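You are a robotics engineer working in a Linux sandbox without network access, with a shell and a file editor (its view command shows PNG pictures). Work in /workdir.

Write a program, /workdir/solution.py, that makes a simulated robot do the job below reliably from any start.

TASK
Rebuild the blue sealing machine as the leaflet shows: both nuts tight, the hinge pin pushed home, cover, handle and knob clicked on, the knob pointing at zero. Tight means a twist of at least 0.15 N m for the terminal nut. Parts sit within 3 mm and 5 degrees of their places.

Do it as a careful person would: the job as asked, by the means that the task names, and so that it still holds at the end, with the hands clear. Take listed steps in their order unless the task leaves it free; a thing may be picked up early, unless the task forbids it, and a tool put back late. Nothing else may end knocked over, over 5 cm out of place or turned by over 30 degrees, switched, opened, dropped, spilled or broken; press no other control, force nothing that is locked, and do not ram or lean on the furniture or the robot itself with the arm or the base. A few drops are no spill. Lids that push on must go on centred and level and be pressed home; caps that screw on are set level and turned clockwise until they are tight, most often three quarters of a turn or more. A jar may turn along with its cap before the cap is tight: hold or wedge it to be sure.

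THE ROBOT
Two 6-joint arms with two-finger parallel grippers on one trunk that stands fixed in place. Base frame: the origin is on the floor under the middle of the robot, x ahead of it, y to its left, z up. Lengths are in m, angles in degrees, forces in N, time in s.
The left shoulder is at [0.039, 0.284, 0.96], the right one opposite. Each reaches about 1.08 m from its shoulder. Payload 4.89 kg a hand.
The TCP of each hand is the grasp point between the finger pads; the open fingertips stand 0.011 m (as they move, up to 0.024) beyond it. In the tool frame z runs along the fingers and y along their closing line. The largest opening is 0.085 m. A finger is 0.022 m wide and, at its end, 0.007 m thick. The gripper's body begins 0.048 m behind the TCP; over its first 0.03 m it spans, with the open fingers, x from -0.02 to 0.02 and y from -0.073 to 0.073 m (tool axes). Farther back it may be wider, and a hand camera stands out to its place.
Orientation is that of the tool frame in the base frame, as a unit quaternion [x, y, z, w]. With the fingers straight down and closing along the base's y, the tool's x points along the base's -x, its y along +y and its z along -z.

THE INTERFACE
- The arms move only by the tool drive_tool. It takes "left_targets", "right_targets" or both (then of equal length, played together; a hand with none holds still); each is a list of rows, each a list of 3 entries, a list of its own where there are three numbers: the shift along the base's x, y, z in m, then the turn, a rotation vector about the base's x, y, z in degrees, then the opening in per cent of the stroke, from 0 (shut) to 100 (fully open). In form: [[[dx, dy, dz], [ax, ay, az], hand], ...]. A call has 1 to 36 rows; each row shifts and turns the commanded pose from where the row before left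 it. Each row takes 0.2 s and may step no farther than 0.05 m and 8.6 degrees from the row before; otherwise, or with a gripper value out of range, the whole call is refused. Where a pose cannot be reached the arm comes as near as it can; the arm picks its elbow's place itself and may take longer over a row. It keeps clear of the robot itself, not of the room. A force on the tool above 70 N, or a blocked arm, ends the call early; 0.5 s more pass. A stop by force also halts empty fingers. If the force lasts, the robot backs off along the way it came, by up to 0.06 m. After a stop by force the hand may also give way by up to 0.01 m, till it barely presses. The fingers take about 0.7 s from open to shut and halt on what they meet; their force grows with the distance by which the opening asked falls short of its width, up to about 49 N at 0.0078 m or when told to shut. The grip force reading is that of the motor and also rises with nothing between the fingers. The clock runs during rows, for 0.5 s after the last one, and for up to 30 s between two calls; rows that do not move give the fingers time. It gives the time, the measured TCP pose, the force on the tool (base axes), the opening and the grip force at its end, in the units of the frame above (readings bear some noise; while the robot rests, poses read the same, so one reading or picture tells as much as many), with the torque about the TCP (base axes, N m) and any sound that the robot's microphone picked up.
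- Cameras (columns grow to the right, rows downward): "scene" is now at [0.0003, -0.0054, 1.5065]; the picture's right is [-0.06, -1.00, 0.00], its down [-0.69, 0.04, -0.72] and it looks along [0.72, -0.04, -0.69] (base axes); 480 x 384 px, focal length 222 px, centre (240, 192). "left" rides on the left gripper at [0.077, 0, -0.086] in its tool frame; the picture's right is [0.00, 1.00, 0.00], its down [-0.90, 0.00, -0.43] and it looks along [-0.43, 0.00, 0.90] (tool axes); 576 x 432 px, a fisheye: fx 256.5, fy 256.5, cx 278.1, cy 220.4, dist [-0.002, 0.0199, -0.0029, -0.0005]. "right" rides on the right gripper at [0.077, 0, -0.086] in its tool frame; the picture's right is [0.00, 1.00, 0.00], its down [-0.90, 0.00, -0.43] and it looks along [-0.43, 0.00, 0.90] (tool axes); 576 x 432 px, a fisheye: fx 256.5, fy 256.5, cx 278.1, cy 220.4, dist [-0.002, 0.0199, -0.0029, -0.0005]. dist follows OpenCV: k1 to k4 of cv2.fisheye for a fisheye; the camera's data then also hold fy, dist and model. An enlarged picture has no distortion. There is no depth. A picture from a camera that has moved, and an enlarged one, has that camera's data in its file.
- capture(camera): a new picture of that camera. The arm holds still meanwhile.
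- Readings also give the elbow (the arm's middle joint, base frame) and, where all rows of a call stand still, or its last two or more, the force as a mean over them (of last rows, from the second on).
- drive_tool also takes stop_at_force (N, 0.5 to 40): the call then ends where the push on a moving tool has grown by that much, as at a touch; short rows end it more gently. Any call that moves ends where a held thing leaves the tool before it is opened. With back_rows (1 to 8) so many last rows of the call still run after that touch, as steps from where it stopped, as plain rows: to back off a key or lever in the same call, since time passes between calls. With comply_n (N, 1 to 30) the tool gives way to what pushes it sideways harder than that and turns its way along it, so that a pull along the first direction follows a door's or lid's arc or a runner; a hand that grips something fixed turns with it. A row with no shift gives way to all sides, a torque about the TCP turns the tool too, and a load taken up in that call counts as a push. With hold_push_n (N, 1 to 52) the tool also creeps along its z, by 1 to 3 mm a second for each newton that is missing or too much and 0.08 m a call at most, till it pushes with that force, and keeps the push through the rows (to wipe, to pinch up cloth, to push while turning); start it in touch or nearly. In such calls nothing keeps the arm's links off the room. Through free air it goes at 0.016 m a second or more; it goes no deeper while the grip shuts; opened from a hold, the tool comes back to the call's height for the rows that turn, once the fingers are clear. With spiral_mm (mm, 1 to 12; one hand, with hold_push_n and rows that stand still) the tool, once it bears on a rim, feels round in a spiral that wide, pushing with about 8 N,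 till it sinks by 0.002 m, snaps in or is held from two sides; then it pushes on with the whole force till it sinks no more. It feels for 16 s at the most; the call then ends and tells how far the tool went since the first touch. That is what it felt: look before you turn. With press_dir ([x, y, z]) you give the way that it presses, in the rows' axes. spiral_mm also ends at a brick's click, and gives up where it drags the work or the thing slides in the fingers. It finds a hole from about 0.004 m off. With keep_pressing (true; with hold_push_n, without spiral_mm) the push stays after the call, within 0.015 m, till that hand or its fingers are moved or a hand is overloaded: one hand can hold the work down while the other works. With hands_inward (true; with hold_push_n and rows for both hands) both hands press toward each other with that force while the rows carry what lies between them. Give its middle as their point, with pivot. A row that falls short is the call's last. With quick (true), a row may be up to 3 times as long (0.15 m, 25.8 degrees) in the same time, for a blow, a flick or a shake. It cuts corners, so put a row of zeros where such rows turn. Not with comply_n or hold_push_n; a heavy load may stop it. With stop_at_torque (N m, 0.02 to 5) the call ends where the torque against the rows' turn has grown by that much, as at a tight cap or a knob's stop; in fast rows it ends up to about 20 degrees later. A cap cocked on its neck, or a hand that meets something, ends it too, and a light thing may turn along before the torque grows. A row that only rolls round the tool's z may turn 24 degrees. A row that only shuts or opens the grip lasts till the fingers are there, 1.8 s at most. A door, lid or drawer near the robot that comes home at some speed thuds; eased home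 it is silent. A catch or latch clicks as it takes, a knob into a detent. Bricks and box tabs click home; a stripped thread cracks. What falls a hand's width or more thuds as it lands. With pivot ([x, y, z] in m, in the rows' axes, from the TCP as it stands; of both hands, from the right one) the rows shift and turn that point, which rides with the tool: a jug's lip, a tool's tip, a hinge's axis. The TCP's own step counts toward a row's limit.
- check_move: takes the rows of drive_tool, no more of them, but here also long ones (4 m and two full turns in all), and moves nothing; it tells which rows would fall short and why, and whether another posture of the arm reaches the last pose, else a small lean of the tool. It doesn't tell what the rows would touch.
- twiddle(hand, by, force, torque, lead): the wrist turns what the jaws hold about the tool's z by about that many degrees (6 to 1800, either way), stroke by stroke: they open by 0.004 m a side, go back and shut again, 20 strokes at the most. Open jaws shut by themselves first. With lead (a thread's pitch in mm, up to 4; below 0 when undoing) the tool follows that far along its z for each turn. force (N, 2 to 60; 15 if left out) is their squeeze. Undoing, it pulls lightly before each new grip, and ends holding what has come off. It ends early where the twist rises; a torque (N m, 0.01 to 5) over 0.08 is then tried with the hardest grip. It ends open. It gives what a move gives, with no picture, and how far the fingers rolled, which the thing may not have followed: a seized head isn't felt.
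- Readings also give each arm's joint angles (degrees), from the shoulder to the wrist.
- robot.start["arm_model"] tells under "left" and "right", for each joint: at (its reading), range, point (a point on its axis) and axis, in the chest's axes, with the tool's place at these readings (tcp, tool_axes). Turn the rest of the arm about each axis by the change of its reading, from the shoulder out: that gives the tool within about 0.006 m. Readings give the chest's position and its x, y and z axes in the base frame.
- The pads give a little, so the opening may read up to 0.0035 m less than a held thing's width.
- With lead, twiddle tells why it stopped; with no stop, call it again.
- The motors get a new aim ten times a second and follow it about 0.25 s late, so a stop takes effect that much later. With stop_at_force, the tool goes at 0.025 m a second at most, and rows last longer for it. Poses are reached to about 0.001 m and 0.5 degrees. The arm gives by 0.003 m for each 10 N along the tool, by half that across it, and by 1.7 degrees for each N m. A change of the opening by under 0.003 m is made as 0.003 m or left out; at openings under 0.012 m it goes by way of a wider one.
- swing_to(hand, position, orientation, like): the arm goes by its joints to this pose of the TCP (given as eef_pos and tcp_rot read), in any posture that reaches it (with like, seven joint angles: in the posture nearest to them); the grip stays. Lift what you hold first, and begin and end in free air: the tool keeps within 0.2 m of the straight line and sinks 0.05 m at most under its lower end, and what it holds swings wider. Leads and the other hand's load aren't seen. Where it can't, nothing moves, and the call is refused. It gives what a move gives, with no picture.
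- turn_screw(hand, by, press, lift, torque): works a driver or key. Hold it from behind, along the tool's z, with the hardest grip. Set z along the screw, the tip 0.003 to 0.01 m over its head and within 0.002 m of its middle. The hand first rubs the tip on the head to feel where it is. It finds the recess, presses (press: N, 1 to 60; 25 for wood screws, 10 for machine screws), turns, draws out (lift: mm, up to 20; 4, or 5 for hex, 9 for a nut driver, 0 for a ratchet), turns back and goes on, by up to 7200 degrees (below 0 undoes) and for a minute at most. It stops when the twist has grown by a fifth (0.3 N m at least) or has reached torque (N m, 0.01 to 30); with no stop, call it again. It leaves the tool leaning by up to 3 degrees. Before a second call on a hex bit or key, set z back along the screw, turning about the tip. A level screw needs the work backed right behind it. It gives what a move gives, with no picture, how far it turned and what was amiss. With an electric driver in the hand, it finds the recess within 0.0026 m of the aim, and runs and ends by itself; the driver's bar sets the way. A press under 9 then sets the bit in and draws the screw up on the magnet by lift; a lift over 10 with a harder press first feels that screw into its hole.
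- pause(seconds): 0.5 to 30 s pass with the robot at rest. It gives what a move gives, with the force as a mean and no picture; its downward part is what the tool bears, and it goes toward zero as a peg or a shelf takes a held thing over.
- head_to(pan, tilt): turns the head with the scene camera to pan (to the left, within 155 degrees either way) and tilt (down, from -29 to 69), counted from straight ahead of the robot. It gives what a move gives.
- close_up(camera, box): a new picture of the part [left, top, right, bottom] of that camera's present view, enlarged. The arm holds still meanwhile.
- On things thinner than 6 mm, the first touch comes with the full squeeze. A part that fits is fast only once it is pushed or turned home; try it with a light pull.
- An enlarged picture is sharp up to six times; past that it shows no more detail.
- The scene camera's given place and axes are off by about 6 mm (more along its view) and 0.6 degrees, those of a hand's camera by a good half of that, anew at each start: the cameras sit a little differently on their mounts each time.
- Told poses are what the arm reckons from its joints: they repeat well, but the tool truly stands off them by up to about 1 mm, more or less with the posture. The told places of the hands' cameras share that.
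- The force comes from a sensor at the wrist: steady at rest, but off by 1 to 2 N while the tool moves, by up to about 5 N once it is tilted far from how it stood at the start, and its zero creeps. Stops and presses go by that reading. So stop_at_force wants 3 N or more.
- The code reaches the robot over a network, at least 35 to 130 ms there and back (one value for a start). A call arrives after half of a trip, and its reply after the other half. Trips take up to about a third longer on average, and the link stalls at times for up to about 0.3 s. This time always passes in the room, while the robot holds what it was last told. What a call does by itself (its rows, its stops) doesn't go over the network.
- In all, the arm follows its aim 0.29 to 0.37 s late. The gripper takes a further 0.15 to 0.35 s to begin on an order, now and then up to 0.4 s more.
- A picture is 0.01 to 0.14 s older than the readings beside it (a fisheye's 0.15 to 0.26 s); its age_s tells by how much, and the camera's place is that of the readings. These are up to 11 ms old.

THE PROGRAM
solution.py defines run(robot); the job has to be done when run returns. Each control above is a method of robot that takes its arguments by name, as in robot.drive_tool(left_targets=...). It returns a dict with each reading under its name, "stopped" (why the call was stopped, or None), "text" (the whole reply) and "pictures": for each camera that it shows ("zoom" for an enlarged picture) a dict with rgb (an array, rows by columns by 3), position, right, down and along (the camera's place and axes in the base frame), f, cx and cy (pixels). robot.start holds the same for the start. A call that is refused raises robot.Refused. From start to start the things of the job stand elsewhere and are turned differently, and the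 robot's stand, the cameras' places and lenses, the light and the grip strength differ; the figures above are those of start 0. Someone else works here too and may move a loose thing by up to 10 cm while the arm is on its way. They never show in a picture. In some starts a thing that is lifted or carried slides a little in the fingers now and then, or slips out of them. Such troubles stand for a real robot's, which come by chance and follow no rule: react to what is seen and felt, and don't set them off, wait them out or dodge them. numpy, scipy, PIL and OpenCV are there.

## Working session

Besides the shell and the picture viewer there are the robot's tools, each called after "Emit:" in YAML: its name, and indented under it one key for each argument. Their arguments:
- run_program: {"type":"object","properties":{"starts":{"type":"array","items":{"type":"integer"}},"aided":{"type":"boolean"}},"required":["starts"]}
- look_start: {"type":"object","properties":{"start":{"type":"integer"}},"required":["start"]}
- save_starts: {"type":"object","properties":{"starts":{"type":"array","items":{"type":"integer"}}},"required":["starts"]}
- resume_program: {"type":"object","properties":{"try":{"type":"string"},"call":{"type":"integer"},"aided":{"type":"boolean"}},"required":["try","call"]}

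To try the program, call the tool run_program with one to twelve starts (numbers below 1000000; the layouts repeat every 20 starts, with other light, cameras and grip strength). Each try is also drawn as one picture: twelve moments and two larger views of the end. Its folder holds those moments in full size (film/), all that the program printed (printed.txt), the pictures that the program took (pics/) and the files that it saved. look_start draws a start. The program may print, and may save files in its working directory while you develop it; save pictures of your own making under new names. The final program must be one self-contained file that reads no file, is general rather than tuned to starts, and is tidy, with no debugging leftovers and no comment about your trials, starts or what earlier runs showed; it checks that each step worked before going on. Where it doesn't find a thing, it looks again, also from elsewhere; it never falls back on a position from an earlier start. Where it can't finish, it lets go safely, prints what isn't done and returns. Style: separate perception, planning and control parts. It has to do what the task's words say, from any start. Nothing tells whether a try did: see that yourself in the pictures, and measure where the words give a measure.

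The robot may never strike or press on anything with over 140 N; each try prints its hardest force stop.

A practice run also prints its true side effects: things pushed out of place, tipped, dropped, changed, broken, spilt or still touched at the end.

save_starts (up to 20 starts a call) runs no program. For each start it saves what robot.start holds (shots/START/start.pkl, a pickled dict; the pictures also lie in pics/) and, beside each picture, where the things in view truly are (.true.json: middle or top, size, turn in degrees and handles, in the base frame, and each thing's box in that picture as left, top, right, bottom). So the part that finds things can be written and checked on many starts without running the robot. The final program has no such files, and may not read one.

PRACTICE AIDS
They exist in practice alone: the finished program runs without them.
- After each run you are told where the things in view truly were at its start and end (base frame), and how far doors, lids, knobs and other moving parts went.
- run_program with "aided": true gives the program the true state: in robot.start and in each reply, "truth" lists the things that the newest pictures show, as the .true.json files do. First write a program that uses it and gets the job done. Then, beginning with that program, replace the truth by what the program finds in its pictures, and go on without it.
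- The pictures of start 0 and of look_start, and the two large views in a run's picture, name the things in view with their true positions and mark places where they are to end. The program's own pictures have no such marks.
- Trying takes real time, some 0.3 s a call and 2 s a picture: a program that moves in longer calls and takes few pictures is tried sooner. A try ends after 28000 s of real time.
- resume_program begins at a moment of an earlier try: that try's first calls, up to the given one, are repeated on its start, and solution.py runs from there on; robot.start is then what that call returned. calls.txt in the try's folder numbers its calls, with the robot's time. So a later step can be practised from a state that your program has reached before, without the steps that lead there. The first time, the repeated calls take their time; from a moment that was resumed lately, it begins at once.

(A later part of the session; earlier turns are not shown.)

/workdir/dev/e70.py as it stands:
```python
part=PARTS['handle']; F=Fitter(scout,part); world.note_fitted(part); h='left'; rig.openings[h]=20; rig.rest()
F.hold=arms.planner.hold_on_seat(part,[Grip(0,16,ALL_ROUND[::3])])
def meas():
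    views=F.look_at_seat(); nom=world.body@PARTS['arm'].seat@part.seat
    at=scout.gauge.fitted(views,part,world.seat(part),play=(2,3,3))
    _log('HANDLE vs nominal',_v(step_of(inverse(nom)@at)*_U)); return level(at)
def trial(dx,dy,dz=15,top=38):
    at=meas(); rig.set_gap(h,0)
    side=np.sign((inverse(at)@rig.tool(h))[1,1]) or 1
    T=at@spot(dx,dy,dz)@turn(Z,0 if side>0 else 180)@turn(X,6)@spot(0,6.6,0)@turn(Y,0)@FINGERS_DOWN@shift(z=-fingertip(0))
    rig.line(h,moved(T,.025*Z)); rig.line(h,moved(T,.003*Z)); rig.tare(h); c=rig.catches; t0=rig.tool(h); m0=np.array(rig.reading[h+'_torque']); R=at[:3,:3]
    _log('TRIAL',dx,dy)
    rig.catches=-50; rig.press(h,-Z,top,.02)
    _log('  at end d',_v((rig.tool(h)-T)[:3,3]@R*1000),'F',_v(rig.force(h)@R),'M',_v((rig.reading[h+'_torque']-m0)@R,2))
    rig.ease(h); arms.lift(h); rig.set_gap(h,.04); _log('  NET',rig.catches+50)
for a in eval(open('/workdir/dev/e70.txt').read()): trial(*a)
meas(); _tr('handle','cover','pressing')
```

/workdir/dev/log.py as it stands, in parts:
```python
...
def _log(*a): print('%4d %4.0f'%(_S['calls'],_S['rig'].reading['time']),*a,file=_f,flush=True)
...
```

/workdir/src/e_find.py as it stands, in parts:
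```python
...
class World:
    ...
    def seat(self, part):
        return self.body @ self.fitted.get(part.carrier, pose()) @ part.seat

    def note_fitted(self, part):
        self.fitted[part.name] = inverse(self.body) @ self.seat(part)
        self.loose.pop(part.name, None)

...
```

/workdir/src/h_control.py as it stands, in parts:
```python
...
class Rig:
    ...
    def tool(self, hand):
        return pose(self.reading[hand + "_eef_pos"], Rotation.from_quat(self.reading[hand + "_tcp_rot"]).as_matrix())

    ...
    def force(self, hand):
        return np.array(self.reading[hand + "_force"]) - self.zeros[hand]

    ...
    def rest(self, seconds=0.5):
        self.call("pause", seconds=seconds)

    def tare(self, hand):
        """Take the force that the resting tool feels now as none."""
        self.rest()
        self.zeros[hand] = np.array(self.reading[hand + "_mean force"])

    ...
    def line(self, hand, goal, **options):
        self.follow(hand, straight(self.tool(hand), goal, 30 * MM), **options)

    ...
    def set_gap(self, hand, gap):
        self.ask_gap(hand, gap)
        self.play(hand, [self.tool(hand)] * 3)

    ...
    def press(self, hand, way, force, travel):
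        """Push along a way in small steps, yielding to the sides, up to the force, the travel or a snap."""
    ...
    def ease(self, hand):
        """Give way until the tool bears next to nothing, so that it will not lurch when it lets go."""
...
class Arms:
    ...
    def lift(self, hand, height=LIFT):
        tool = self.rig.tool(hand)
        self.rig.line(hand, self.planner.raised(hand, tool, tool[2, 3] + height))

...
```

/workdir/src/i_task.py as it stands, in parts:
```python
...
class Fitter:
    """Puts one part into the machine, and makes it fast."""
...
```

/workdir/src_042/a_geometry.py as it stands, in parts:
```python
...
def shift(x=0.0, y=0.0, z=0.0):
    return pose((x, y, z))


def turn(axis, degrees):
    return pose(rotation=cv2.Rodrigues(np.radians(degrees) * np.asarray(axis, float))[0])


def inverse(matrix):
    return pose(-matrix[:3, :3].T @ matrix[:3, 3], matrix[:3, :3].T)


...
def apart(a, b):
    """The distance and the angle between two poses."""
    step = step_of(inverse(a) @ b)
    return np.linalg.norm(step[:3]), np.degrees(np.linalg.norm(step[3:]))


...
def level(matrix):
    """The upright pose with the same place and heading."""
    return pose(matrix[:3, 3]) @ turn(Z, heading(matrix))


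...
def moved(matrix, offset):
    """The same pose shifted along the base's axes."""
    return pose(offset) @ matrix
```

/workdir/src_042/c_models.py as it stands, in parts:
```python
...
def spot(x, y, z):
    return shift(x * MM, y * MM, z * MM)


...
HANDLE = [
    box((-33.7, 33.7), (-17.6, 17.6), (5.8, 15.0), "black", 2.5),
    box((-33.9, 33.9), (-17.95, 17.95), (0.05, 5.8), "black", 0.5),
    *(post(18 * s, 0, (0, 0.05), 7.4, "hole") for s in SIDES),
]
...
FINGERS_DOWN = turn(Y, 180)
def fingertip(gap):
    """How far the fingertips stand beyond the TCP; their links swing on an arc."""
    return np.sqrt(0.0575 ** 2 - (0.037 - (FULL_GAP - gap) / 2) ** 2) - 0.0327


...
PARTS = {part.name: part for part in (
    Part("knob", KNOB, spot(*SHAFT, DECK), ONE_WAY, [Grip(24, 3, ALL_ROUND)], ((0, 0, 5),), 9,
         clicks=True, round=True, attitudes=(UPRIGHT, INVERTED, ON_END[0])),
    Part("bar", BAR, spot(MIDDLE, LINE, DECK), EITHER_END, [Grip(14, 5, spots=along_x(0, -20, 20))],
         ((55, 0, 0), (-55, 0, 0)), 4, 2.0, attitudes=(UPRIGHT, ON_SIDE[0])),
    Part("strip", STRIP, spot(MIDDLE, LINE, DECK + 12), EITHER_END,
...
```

Emit:
resume_program:
  try: "045_start55"
  call: 593
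  aided: true

```text
start 55: the program ran to its end; ended at 1128 s after 230 calls; force stops 0; side effects: none; picture: runs/046_start55/film.png
truly, at the start (base frame, m): sealing machine body middle [0.847, -0.008, 0.781], turned -94.0 degrees; insulating bar middle [0.698, 0.201, 0.736], turned 95.0 degrees; heating strip middle [0.722, 0.033, 0.748], turned -113.0 degrees; pressing arm middle [0.71, -0.213, 0.751], turned 72.0 degrees; hinge pin middle [0.819, -0.189, 0.755], turned -86.0 degrees; terminal nut middle [0.965, 0.246, 0.736], turned -66.0 degrees; terminal nut middle [0.788, 0.207, 0.736], turned 164.0 degrees; strip cover middle [0.84, 0.26, 0.738], turned -89.0 degrees; arm handle middle [0.894, 0.237, 0.737], turned 85.0 degrees; timer knob middle [0.899, -0.289, 0.738], turned -106.0 degrees; year block middle [0.731, -0.452, 0.753], turned -94.0 degrees; pin rest middle [0.819, -0.189, 0.743], turned -86.0 degrees; day block middle [0.786, -0.455, 0.753], turned -94.0 degrees; month block middle [0.728, -0.506, 0.753], turned -94.0 degrees; strip rest middle [0.722, 0.033, 0.738], turned -113.0 degrees
truly, at the end (base frame, m): sealing machine body middle [0.846, -0.008, 0.781], turned -94.0 degrees; pressing arm middle [0.863, -0.008, 0.816], turned -94.0 degrees; hinge pin middle [0.849, -0.118, 0.822], turned -94.0 degrees; strip cover middle [0.864, 0.018, 0.787], turned 86.0 degrees; arm handle middle [0.869, 0.078, 0.838], turned 87.0 degrees; timer knob middle [0.817, 0.024, 0.787], turned -93.0 degrees; leaflet middle [1.02, -0.019, 0.863], turned -94.0 degrees; pin rest middle [0.819, -0.189, 0.743], turned -86.0 degrees; strip rest middle [0.722, 0.033, 0.738], turned -113.0 degrees; day block middle [0.786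, -0.455, 0.753], turned -94.0 degrees
```

```bash
cd /workdir; cat > ev <<'E'
#!/bin/bash
grep -A1 'heard:\|HANDLE\|TRIAL\|at end\|NET\|TRUE' /workdir/runs/$1/log.txt | awk '/heard:/{sub(/.*heard:/,"",$0); printf "   %s", $0; f=1; next} f{for(i=1;i<=NF;i++) if($i=="F") printf " at %s %s %s", $(i+1),$(i+2),$(i+3); print ""; f=0} /HANDLE|TRIAL|at end|NET|TRUE/{print}'
E
chmod +x ev; ./ev 046_start55
```

```text
 552  918 HANDLE vs nominal -0.5 1.4 1.2 0.4 -0.1 -0.2
 556  927 TRIAL 0 0
    snap at -1 1 30
    pop at -2 1 39
 572  940   at end d 0.7 1.9 -2.6 F -1.0 -2.2 39.5 M -0.03 -0.11 -0.05
    snap at 3 -1 24
 579  947   NET 1
 583  948 HANDLE vs nominal -1.8 1.6 0.9 0.0 0.2 0.2
 587  955 TRIAL 0 7
    pop at -1 0 38
 603  969   at end d 0.2 1.5 -3.0 F -1.1 -2.4 40.2 M -0.11 -0.14 -0.17
    snap at 1 -2 15
 610  976   NET 0
 614  977 HANDLE vs nominal 0.4 2.2 1.0 -0.0 -0.1 0.2
 618  984 TRIAL 0 -7
    pop at -1 -1 23
 633  997   at end d -0.0 0.6 -3.2 F -0.5 -1.4 38.2 M -0.05 -0.02 -0.19
    snap at 1 -1 23
    pop at 1 -1 13
 640 1004   NET -1
 644 1005 HANDLE vs nominal -1.7 1.4 1.0 0.1 0.4 0.4
 648 1012 TRIAL -20 0
    snap at 1 0 15
    pop at -0 0 21
 664 1026   at end d -0.7 0.7 -3.6 F 0.3 -1.5 39.5 M -0.08 0.02 -0.07
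    snap at 3 -0 16
 671 1033   NET 1
 675 1034 HANDLE vs nominal -1.0 1.4 0.6 -0.0 0.5 0.2
 679 1041 TRIAL 20 0
    pop at -2 -0 30
 696 1056   at end d 0.7 1.1 -3.3 F -0.6 -1.9 39.5 M -0.18 0.07 -0.19
    snap at 3 -1 25
 703 1063   NET 0
 707 1064 HANDLE vs nominal -1.1 1.7 1.6 0.0 -1.0 0.3
 711 1071 TRIAL 63 0
 731 1088   at end d -0.2 0.2 -3.2 F -1.0 -2.8 50.7 M -0.00 0.21 0.04
 738 1095   NET 0
 742 1096 HANDLE vs nominal -0.1 1.5 0.4 0.0 0.5 0.3
 746 1103 TRIAL 115 0
 766 1120   at end d 0.1 -0.5 -2.1 F -0.3 -2.7 51.4 M -0.15 -0.06 -0.02
 773 1127   NET 0
 777 1128 HANDLE vs nominal 0.2 1.7 1.4 0.0 0.2 0.1
 777 1128   TRUE pressing arm 0.863 -0.008 0.816 yaw -94.0 tilt 0 z [0.795, 0.837]
 777 1128   TRUE strip cover 0.864 0.018 0.787 yaw 86.0 tilt 0 z [0.779, 0.795]
 777 1128   TRUE arm handle 0.869 0.078 0.838 yaw 87.0 tilt 0 z [0.831, 0.846]
```

```bash
cd /workdir
cat > dev/e71.py <<'E'
part=PARTS['handle']; F=Fitter(scout,part); world.note_fitted(part); h='left'; rig.openings[h]=20; rig.rest()
rig.set_gap(h,0); at=level(world.seat(part))
side=np.sign((inverse(at)@rig.tool(h))[1,1]) or 1
for yaw,lean,tilt in ((0,0,0),(0,25,0),(0,-25,0),(0,0,10),(0,0,-10),(0,0,0)):
    T=at@spot(63,0,0)@turn(Z,yaw+(0 if side>0 else 180))@turn(X,tilt)@turn(Y,lean)@FINGERS_DOWN@shift(z=-fingertip(0))
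    rig.line(h,moved(T,.03*Z)); rig.line(h,moved(T,.008*Z)); rig.tare(h); out=[]
    for f in (3,6,10):
        rig.press(h,-Z,f,.02); out.append('%.1f@%.1f'%((rig.tool(h)@shift(z=fingertip(0)))[2,3]*1000-at[2,3]*1000,rig.force(h)[2]))
    _log('TRIAL',lean,tilt,'angle off %.1f'%apart(rig.tool(h),T)[1],*out); rig.ease(h); arms.lift(h,.025)
E
echo /workdir/runs/045_start55/state_handle.pkl /workdir/dev/e71.py > resume.txt
```

```text
(no output)
```

Emit:
resume_program:
  try: "045_start55"
  call: 593

```text
start 55: the program ran to its end; ended at 1027 s after 123 calls; force stops 0; side effects: none; picture: runs/047_start55/film.png
truly, at the start (base frame, m): sealing machine body middle [0.847, -0.008, 0.781], turned -94.0 degrees; insulating bar middle [0.698, 0.201, 0.736], turned 95.0 degrees; heating strip middle [0.722, 0.033, 0.748], turned -113.0 degrees; pressing arm middle [0.71, -0.213, 0.751], turned 72.0 degrees; hinge pin middle [0.819, -0.189, 0.755], turned -86.0 degrees; terminal nut middle [0.965, 0.246, 0.736], turned -66.0 degrees; terminal nut middle [0.788, 0.207, 0.736], turned 164.0 degrees; strip cover middle [0.84, 0.26, 0.738], turned -89.0 degrees; arm handle middle [0.894, 0.237, 0.737], turned 85.0 degrees; timer knob middle [0.899, -0.289, 0.738], turned -106.0 degrees; year block middle [0.731, -0.452, 0.753], turned -94.0 degrees; pin rest middle [0.819, -0.189, 0.743], turned -86.0 degrees; day block middle [0.786, -0.455, 0.753], turned -94.0 degrees; month block middle [0.728, -0.506, 0.753], turned -94.0 degrees; strip rest middle [0.722, 0.033, 0.738], turned -113.0 degrees
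truly, at the end (base frame, m): sealing machine body middle [0.846, -0.008, 0.781], turned -94.0 degrees; heating strip middle [0.864, 0.019, 0.793], turned 86.0 degrees; pressing arm middle [0.863, -0.008, 0.816], turned -94.0 degrees; hinge pin middle [0.85, -0.118, 0.822], turned -94.0 degrees; terminal nut middle [0.869, 0.101, 0.802], turned -131.0 degrees; terminal nut middle [0.859, -0.064, 0.802], turned 112.0 degrees; strip cover middle [0.864, 0.018, 0.787], turned 86.0 degrees; arm handle middle [0.869, 0.079, 0.839], turned 86.0 degrees; timer knob middle [0.817, 0.024, 0.787], turned -93.0 degrees; leaflet middle [1.02, -0.019, 0.863], turned -94.0 degrees; strip rest middle [0.722, 0.033, 0.738], turned -113.0 degrees; pin rest middle [0.819, -0.189, 0.743], turned -86.0 degrees
```

```bash
cd /workdir; ./ev 047_start55
```

```text
 563  932 TRIAL 0 0 angle off 0.0 0.7@3.9 0.7@7.3 0.7@10.6
 589  954 TRIAL 25 0 angle off 17.4 4.6@-0.2 2.0@6.1 2.0@11.7
 603  968 TRIAL -25 0 angle off 0.3 5.3@3.4 5.2@6.9 5.2@10.3
 620  984 TRIAL 0 10 angle off 0.3 1.1@4.7 1.2@6.4 1.1@11.4
 648 1008 TRIAL 0 -10 angle off 7.1 6.5@0.4 0.6@6.8 0.6@10.3
 666 1024 TRIAL 0 0 angle off 0.2 0.5@4.9 0.5@6.7 0.5@10.0
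```

```bash
cd /workdir && wc -l src/*.py && cat resume.txt
```

```text
    91 src/a_geometry.py
   170 src/b_solids.py
   280 src/c_models.py
   215 src/d_fit.py
   288 src/e_find.py
   203 src/f_eyes.py
   498 src/g_plan.py
   233 src/h_control.py
   706 src/i_task.py
  2684 total
/workdir/runs/045_start55/state_handle.pkl /workdir/dev/e71.py
```

```bash
cd /workdir && cat src/i_task.py | sed -n 1,520p
```

```text
# ======================================================================
# The job: finding things
# ======================================================================

TABLE_HEIGHTS = (0.73, 0.80, 0.66)
LIKELY, CERTAIN = 1.0, 1.27


class Scout:
    """Finds the machine, the leaflet and the loose parts."""

    def __init__(self, arms, gauge):
        self.arms, self.gauge = arms, gauge
        self.rig, self.planner, self.eyes, self.world = arms.rig, arms.planner, gauge.eyes, gauge.world

    def survey(self):
        self.arms.park(*HANDS)
        for hand in HANDS:
            self.calibrate(hand)
        self.find_machine()
        self.review()

    def review(self, but=None):
        """Find from the head where the loose parts lie, and what else does."""
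        chart = self.chart(*self.from_head())
        for part in sorted(PARTS.values(), key=lambda part: -part.size):
            if part is not but and part.name not in self.world.fitted:
                self.world.find(part, chart)
        self.world.clutter = chart.clutter(self.world.lying())

    def calibrate(self, hand):
        for gaps, yaw in (((FULL_GAP, 55 * MM), 0), ((70 * MM, 40 * MM), 60), ((FULL_GAP, 62 * MM), -60)):
            self.arms.move(hand, PARKED[hand] @ turn(Z, yaw))
            shots = []
            for gap in gaps:
                self.rig.set_gap(hand, gap)
                self.rig.rest()
                shots.append(self.eyes.finger_sight(hand))
            if self.eyes.calibrate(hand, shots):
                return
        raise Setback(f"the {hand} camera does not make out its fingers")

    def find_machine(self):
        """Find the body with the head, then look at it with a hand, and set the head's camera right by that."""
        world, (pan, tilt) = self.world, self.rig.reading["head pan, tilt"]
        for height, aside in itertools.product(TABLE_HEIGHTS, (0, 25, -25)):
            if aside or self.rig.reading["head pan, tilt"] != [pan, tilt]:
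                self.rig.call("head_to", pan=pan + aside, tilt=tilt)
            wide = self.eyes.wide("scene")
            ahead = wide.eye + wide.camera[:3, 2] * (height - wide.eye[2]) / wide.camera[2, 2]
            guess = Chart([wide], ahead, 0.5, 7 * MM).seek(BODY, 360, least=0.6)
            if guess is None:
                continue
            close = self.eyes.close("scene", apply(guess, grid((-0.19, 0.19), (-0.2, 0.2), [0.03])))
            fit = fit_body([close], guess)
            if fit.support > 0.65:
                break
        else:
            raise Setback("the machine's body is not in sight")
        world.body = level(fit.at)
        world.leaflet = find_leaflet([wide, close], world.body)
        seen = world.body
        self.inspect_body()
        self.eyes.correct("scene", close, seen, level(world.body))
        world.leaflet = level(world.body) @ inverse(seen) @ world.leaflet
        world.trodden += list(apply(world.body, corners_of(BODY[:1])))

    def look_over(self, point, heights):
        """Bring a hand's camera over a point. Tells which hand that is, or None if neither gets there."""
        hand, *poses = self.planner.overlook(point, heights)
        for tool in poses:
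            self.arms.travel(hand, tool, FULL_GAP)
        return hand

    def inspect_body(self):
        world = self.world
        for heights in ((0.15, 0.18), (0.21, 0.25)):
            hand = self.look_over(apply(world.body, DECK * MM * Z), heights)
            fit = hand and fit_body(self.gauge.views(hand), level(world.body), world.assembly(), yaws=(0,))
            if fit and fit.support > 0.6:
                world.body = fit.at
                return
        raise Setback("the hands' cameras do not make out the machine's body")

    def refind_machine(self):
        """Find the body anew after it has been moved."""
        world = self.world
        self.arms.park(*HANDS)
        close = self.eyes.close("scene", apply(world.body, grid((-0.27, 0.27), (-0.2, 0.2), [0.03])))
        solids = world.assembly()
        guess = Chart([close], world.body[:3, 3], 0.3, 5 * MM).seek(solids, 360, least=0.6)
        if guess is not None:
            world.body = level(fit_body([close], guess, solids).at)
        self.inspect_body()

    def chart(self, views, centre, radius):
        return Chart([view.behind(view.blinds + self.world.standing()) for view in views],
                     np.r_[centre[:2], self.world.table], radius)

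    def from_head(self):
        """Pictures from the head of all the table round the machine, with the middle and the radius of what they cover."""
        self.arms.park(*HANDS)
        centre = self.world.body[:3, 3]
        return self.eyes.tiles(centre, 0.55), centre, 0.6

    def seek_moved(self, part, views, near):
        """Find a part that has been pushed aside: in the pictures at hand, or from the head. Tells whether that worked."""
        if not (views and self.world.find(part, self.chart(views, near, 0.17))):
            self.review()
        return part.name in self.world.loose

    def seek_fallen(self, part, near):
        """Find a part that may lie anyhow and anywhere, by looking closely at every hint of it."""
        world, tried, best = self.world, [], (0.0, None)
        for count, (views, centre, radius) in enumerate(self.outlooks(part, near)):
            for place in world.guesses(part, views, centre, radius):
                if best[0] < CERTAIN and not any(np.less(apart(place, old), (8 * MM, 5)).all() for old in tried):
                    tried.append(place)
                    best = max(best, self.examine(part, place, views[0].eye), key=lambda find: find[0])
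            if best[0] > (LIKELY if count else CERTAIN):
                world.loose[part.name] = best[1]
                return
        raise Setback("it is nowhere in sight")

    def outlooks(self, part, near):
        """Yield pictures to search: from a hand near where a part was lost, from the head, and from all round."""
        world = self.world
        if part.rest:
            world.find_rest(part, self.chart(*self.from_head()))
        ring = [apply(world.body @ turn(Z, yaw), 0.25 * X) for yaw in range(0, 360, 40)]
        for point in [near] + sorted(ring + [world.body[:3, 3]], key=lambda point: np.linalg.norm(point - near)):
            hand = self.look_over(np.r_[point[:2], world.table], (0.16, 0.2, 0.25))
            if hand:
                yield self.gauge.views(hand), point, 0.13 + part.size
            if point is near:
                yield self.from_head()

    def examine(self, part, place, eye):
        """Look at a place closely from two sides. Tells the merit and the pose of the part's fit there."""
        point = place[:3, 3] + CHART_HEIGHT * Z
        hand, *poses = self.planner.overlook(point, (0.10, 0.14, 0.19), (-0.055, 0.055))
        views = []
        for tool in poses:
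            self.arms.travel(hand, tool, FULL_GAP)
            self.rig.rest()
            views.append(self.gauge.close(hand, point, 45 * MM + 0.6 * part.size))
        return self.gauge.tumbled(views, part, place, eye) if hand else (0.0, None)


# ======================================================================
# The job: putting the parts in
# ======================================================================

ROUNDS = 16
TROUBLES = Setback, ValueError
SNUG, TIGHT = 0.06, 0.19
OFFSETS = [(0, 0), (0, 0)] + [(radius, angle) for radius in (0.7, 1.4) for angle in (0, 180, 90, 270)]


class Fitter:
    """Puts one part into the machine, and makes it fast."""

    PLAY = (2, 2, 5)

    def __init__(self, scout, part):
        self.scout, self.part = scout, part
        self.arms, self.gauge, self.rig = scout.arms, scout.gauge, scout.rig
        self.planner, self.world = scout.planner, scout.world
        self.plan = self.hold = self.held = self.origin = None
        self.shunned, self.hemmed = [], False
        self.fallen, self.last_place = False, self.world.body[:3, 3]

    def install(self):
        self.rig.forget_snaps()
        for _ in range(ROUNDS):
            try:
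                self.recover()
                if self.part.name not in self.world.fitted:
                    self.move_on()
                if self.part.name in self.world.fitted:
                    return self.secure()
            except TROUBLES as trouble:
                print(f"{self.part.name}: {trouble}")
                self.shunned += [self.hold] if self.hold else []
        self.recover()
        raise Setback(f"the {self.part.name} could not be fitted")

    def move_on(self, aside=False):
        """Take the part, and bring it to its seat, to a stage on the way there, or only aside."""
        if self.part.name not in self.world.loose:
            self.seek()
        if self.hemmed:
            self.make_room()
        self.hemmed = True
        self.approach(aside)
        self.take()
        if self.plan.relay:
            self.hand_over(*self.plan.relay)
        if self.plan.stage is None:
            self.insert()
        else:
            self.put_down(self.plan.stage @ self.plan.alike)

    def make_room(self):
        """See where the other parts lie by now, and lay aside those that crowd this one."""
        self.scout.review(but=self.part)
        for part in self.planner.crowd(self.part):
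            mover = Fitter(self.scout, part)
            try:
                mover.move_on(aside=True)
            except TROUBLES as trouble:
                print(f"{part.name}: it cannot be laid aside, because {trouble}")
                mover.recover()

    def recover(self):
        """Come clear with empty hands, and lay down a part that is still held."""
        if self.carries():
            try:
                self.put_down(self.berth())
            except TROUBLES as trouble:
                print(f"{self.part.name}: it cannot be laid back, because {trouble}")
        if self.carries():
            self.arms.lower(self.hold.hand)
        if self.hold:
            hold, self.hold = self.hold, None
            if self.held is not None:
                self.lose(self.rig.tool(hold.hand) @ self.held, fallen=True)
            self.held = None
            self.rig.set_gap(hold.hand, max(hold.open_gap, hold.release_gap))
            self.arms.lift(hold.hand)

    def carries(self):
        return self.held is not None and self.rig.holds(self.hold)

    def berth(self):
        """Where to lay the held part when it cannot go on."""
        return self.origin

    def lose(self, at, fallen):
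        """Note that the part's place is no longer known, and where it last was."""
        self.world.loose.pop(self.part.name, None)
        self.world.fitted.pop(self.part.name, None)
        self.last_place, self.fallen = at[:3, 3], self.fallen or fallen

    # ---- taking

    def source(self):
        return self.world.loose[self.part.name] @ self.plan.first

    def seek(self, views=()):
        part, world = self.part, self.world
        if self.fallen or not self.scout.seek_moved(part, views, self.last_place):
            self.fallen = True
            self.scout.seek_fallen(part, self.last_place)
        if any(self.sits(inverse(world.seat(part)) @ world.loose[part.name] @ alike) for alike in part.alike):
            world.note_fitted(part)
            raise Setback("it turns out to lie in its place")

    def approach(self, aside):
        """Bring a hand over the loose part, until what it sees agrees with where it is about to grip."""
        part, world, misses = self.part, self.world, 0
        for _ in range(6):
            self.plan = self.planner.transfer(part, self.shunned, aside)
            if self.plan is None:
                world.felt = []
                self.lose(world.loose[part.name], fallen=True)
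                raise Setback("no hand can take it where it lies")
            hold = self.plan.hold
            self.arms.travel(hold.hand, moved(self.source() @ hold.pick, LIFT * Z), hold.open_gap)
            if part.wrongness(self.source()):
                self.hold = hold
                return
            for looks in range(4):
                before, views = world.loose[part.name], self.gauge.views(hold.hand)
                if not self.gauge.loose(views, part):
                    misses += 1
                    self.lose(before, fallen=misses > 2)
                    self.seek(views)
                    break
                distance, angle = apart(before, world.loose[part.name])
                if distance > 10 * MM or angle > 10:
                    break
                if looks and distance < 1.5 * MM and angle < 4:
                    self.hold = hold
                    return
                self.rig.line(hold.hand, moved(self.source() @ hold.pick, 0.65 * LIFT * Z))
        self.shunned.append(hold)
        self.lose(world.loose[part.name], fallen=True)
        raise Setback("it is not made out from close by")

    def take(self):
        hold, self.origin = self.hold, self.source()
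        self.lose(self.origin, fallen=False)
        self.come_down(self.origin @ hold.pick)
        self.grip()
        self.held, self.hemmed, self.world.felt = inverse(hold.tool), False, []
        self.arms.take_up(hold.hand, placed(self.part.solids, self.held), self.part.name)

    def come_down(self, tool):
        """Lower the fingers round the part. What they meet on the way counts as an obstacle from then on."""
        hand = self.hold.hand
        flat = self.plan.stage is not None and self.part.extent @ np.abs(self.part.attitude(self.origin)[2, :3]) < 5 * MM
        try:
            (self.arms.skim if flat else self.arms.reach_down)(hand, tool)
        except Setback:
            self.world.felt += placed(fingertip_spots(self.rig.gap(hand)), self.rig.tool(hand))
            raise

    def grip(self):
        if self.plan.rough:
            self.rig.set_gap(self.hold.hand, 0)
            self.hold.width = max(self.rig.gap(self.hold.hand), 6 * MM)
        self.arms.shut_on(self.hold)

    def hand_over(self, meeting, taker):
        giver = self.hold
        self.carry(meeting)
        self.measure_held(self.gauge.views(giver.hand))
        self.arms.join(taker, self.held_pose() @ taker.tool)
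        self.hold, self.held, self.origin = taker, inverse(taker.tool), self.plan.stage
        self.arms.back_off(giver)

    def carry(self, at):
        """Take the held part to a pose."""
        self.arms.travel(self.hold.hand, at @ inverse(self.held), None, placed(self.part.solids, self.held), self.part.name)
        if not self.rig.holds(self.hold):
            raise Setback("it has left the fingers")

    def put_down(self, at):
        hand = self.hold.hand
        self.carry(moved(at, LIFT * Z))
        self.measure_held(self.gauge.views(hand))
        self.arms.set_down(hand, at @ inverse(self.held))
        self.world.loose[self.part.name] = at
        if self.fallen and (self.part.round or abs(at[2, 0]) < 0.5):
            self.lose(at, fallen=True)
        self.release()
        self.hold = None

    def release(self):
        self.held = None
        self.arms.let_go(self.hold)

    # ---- inserting

    def measure_held(self, views):
        tool = self.rig.tool(self.hold.hand)
        at = self.gauge.held(views, self.part, self.hold, tool @ self.held)
        if at is not None:
            self.held = inverse(tool) @ at
        return at is not None

    def held_pose(self):
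        return self.rig.tool(self.hold.hand) @ self.held

    def goal(self, back, aside=(0, 0, 0)):
        """The tool's pose for the held part to be so far before its way's end."""
        return moved(self.planner.poised(self.part, back), aside) @ self.plan.alike @ inverse(self.held)

    def remaining(self):
        """How far the held part still has to go along its way."""
        end, probes = self.planner.poised(self.part, 0) @ self.plan.alike, np.array(self.part.probes) * MM
        return (apply(end, probes) - apply(self.held_pose(), probes)).mean(0) @ self.planner.way(self.part)

    def sight(self):
        """Measure the held part and what takes it in the same pictures."""
        part, world = self.part, self.world
        views = self.gauge.views(self.hold.hand, apply(self.held_pose(), np.array(part.probes) * MM))
        if not self.rig.holds(self.hold):
            raise Setback("it has left the fingers")
        if not self.measure_held(views):
            raise Setback("it is not made out between the fingers")
        load = placed(part.solids, self.held_pose())
        if not self.gauge.machine(views, load):
            raise Setback("the machine is not made out under the hand")
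        if part.carrier:
            carrier = self.gauge.fitted(views, PARTS[part.carrier], world.body @ world.fitted[part.carrier], load,
                                        (1, 2, 1), (0.3, 0.3, 1))
            if carrier is not None:
                world.fitted[part.carrier] = inverse(world.body) @ carrier
        return views

    def insert(self):
        part, hand, depth = self.part, self.hold.hand, self.part.depth * MM
        self.carry(self.planner.poised(part, depth + HOVER) @ self.plan.alike)
        for radius, angle in OFFSETS:
            for _ in range(3):
                self.sight()
                distance, twist = apart(self.rig.tool(hand), self.goal(depth + HOVER))
                if distance < 4 * MM and twist < 4:
                    break
                if twist < 15:
                    self.rig.line(hand, self.goal(depth + HOVER))
                else:
                    self.carry(self.goal(depth + HOVER) @ self.held)
            way = self.planner.way(part)
            aside = turn(way, angle)[:3, :3] @ unit(np.cross(way, self.world.body[:3, 0] + 0.5 * Z * (1 - abs(way[2]))))
            self.rig.align(hand, self.goal(depth + 3 * MM, radius * MM * aside), way,
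                           apply(self.held, np.array(part.probes) * MM))
            self.rig.tare(hand)
            if self.push_in(way) or not self.draw_back(way):
                return self.leave()
        raise Setback("it does not go in")

    def draw_back(self, way):
        """Gently draw the part clear of its seat again. Tells whether it came, or is caught there."""
        hand = self.hold.hand
        self.rig.ease(hand)
        return not self.rig.touch(hand, moved(self.rig.tool(hand), (self.remaining() - self.part.depth * MM - HOVER) * way), 8)

    def push_in(self, way):
        """Feel the part into its seat. Tells whether it got there."""
        part, hand, rig = self.part, self.hold.hand, self.rig
        upright = rig.tool(hand)
        rig.press(hand, way, 5, self.remaining() + 3 * MM)
        if self.remaining() > (part.depth - 2) * MM and not rig.snapped:
            return False
        if part.clicks:
            rig.press(hand, way, 26, self.remaining() + 3 * MM)
            rig.rock(hand, upright, self.held_pose()[:3, 3], 0.7, 5 if part.round else 0.5)
        elif self.remaining() > part.slack * MM:
            rig.press(hand, way, 9, self.remaining() + 3 * MM)
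        return rig.snapped or self.remaining() < part.slack * MM

    def leave(self):
        self.world.note_fitted(self.part)
        self.release()

    # ---- making fast

    def secure(self):
        if self.part.clicks and not self.rig.snapped:
            self.press_home()
        self.inspect()

    def stand_over(self, hold):
        """Bring a hand over the fitted part, and measure the machine from there."""
        self.hold = hold
        if hold is None:
            raise Setback("no hand can get at it in the machine")
        self.arms.travel(hold.hand, moved(self.world.seat(self.part) @ hold.tool, LIFT * Z), hold.open_gap)
        return self.look_at_seat()

    def look_at_seat(self):
        """Measure the machine with the hand that is at it, or else with one brought there. Tells the pictures."""
        seat = self.world.seat(self.part)
        hand = self.hold.hand if self.hold else self.scout.look_over(seat[:3, 3], (0.08, 0.12, 0.16))
        views = hand and self.gauge.views(hand, apply(seat, np.array(self.part.probes) * MM))
        if not (views and self.gauge.machine(views)):
            self.hold = None
            self.scout.refind_machine()
            raise Setback("the machine was not made out under the hand")
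        return views

    def inspect(self, views=None):
        """Check that the part sits in its place, and tell how it is off. If not, it counts as loose again."""
        part, world = self.part, self.world
        views = views or self.look_at_seat()
        at = self.gauge.fitted(views, part, world.seat(part), play=self.PLAY)
        error = None if at is None else inverse(world.seat(part)) @ at
        if self.rig.snapped or (at is not None and self.sits(error)):
            return error
        self.lose(world.seat(part), fallen=True)
        if at is not None:
            world.loose[part.name] = at
        raise Setback("it does not sit in its place")

    def sits(self, error):
        probes = np.array(self.part.probes) * MM
        off = apply(error, probes) - probes
        return np.linalg.norm(off[:, :2], axis=1).max() < 3 * MM and off[:, 2].max() < 3 * MM

    def press_home(self):
        """Press with the shut fingertips until it clicks."""
        part, rig = self.part, self.rig
        top = corners_of(part.solids)[:, 2].max() / MM
        hold = self.planner.hold_on_seat(part, [Grip(0, top + 1, ALL_ROUND[::3])])
        self.stand_over(hold)
        rig.set_gap(hold.hand, 0)
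        rig.line(hold.hand, moved(self.world.seat(part) @ hold.tool, 10 * MM * Z))
        rig.tare(hold.hand)
        upright = rig.tool(hold.hand)
        for force in (40, 55):
            rig.press(hold.hand, -Z, force, 15 * MM)
            rig.rock(hold.hand, upright, apply(self.world.seat(part), top * MM * Z), 2, 6 if part.round else 2)
        rig.ease(hold.hand)
        self.arms.lift(hold.hand)
        rig.set_gap(hold.hand, 40 * MM)
        if not rig.snapped:
            self.inspect()
            raise Setback("it does not click")

    def swing(self, first, last, stride=8):
        """The tool's poses as it turns clockwise about the seat's axis from one angle to another."""
        seat, count = self.world.seat(self.part), int(abs(last - first) / stride) + 1
        return [seat @ turn(Z, -angle) @ self.hold.tool for angle in np.linspace(first, last, count + 1)]


class KnobFitter(Fitter):
    def sight(self):
        views = super().sight()
        self.held = inverse(self.rig.tool(self.hold.hand)) @ self.gauge.by_slope(views[-1], self.held_pose())
        return views

    def secure(self):
        for allowed in (1.5, 1.5, 2.0, 3.0):
            if not self.rig.snapped:
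                self.press_home()
            views = self.look_at_seat()
            error = self.inspect(views)
            seat = self.world.seat(self.part)
            knob = self.gauge.by_slope(views[-1], seat if error is None else seat @ error)
            off = wrap(heading(knob) - heading(seat))
            if abs(off) < allowed:
                return
            self.turn_by(off)
        raise Setback("it does not point at zero")

    def turn_by(self, angle):
        hold, sweep = self.planner.stroke(self.part) or (None, 0)
```

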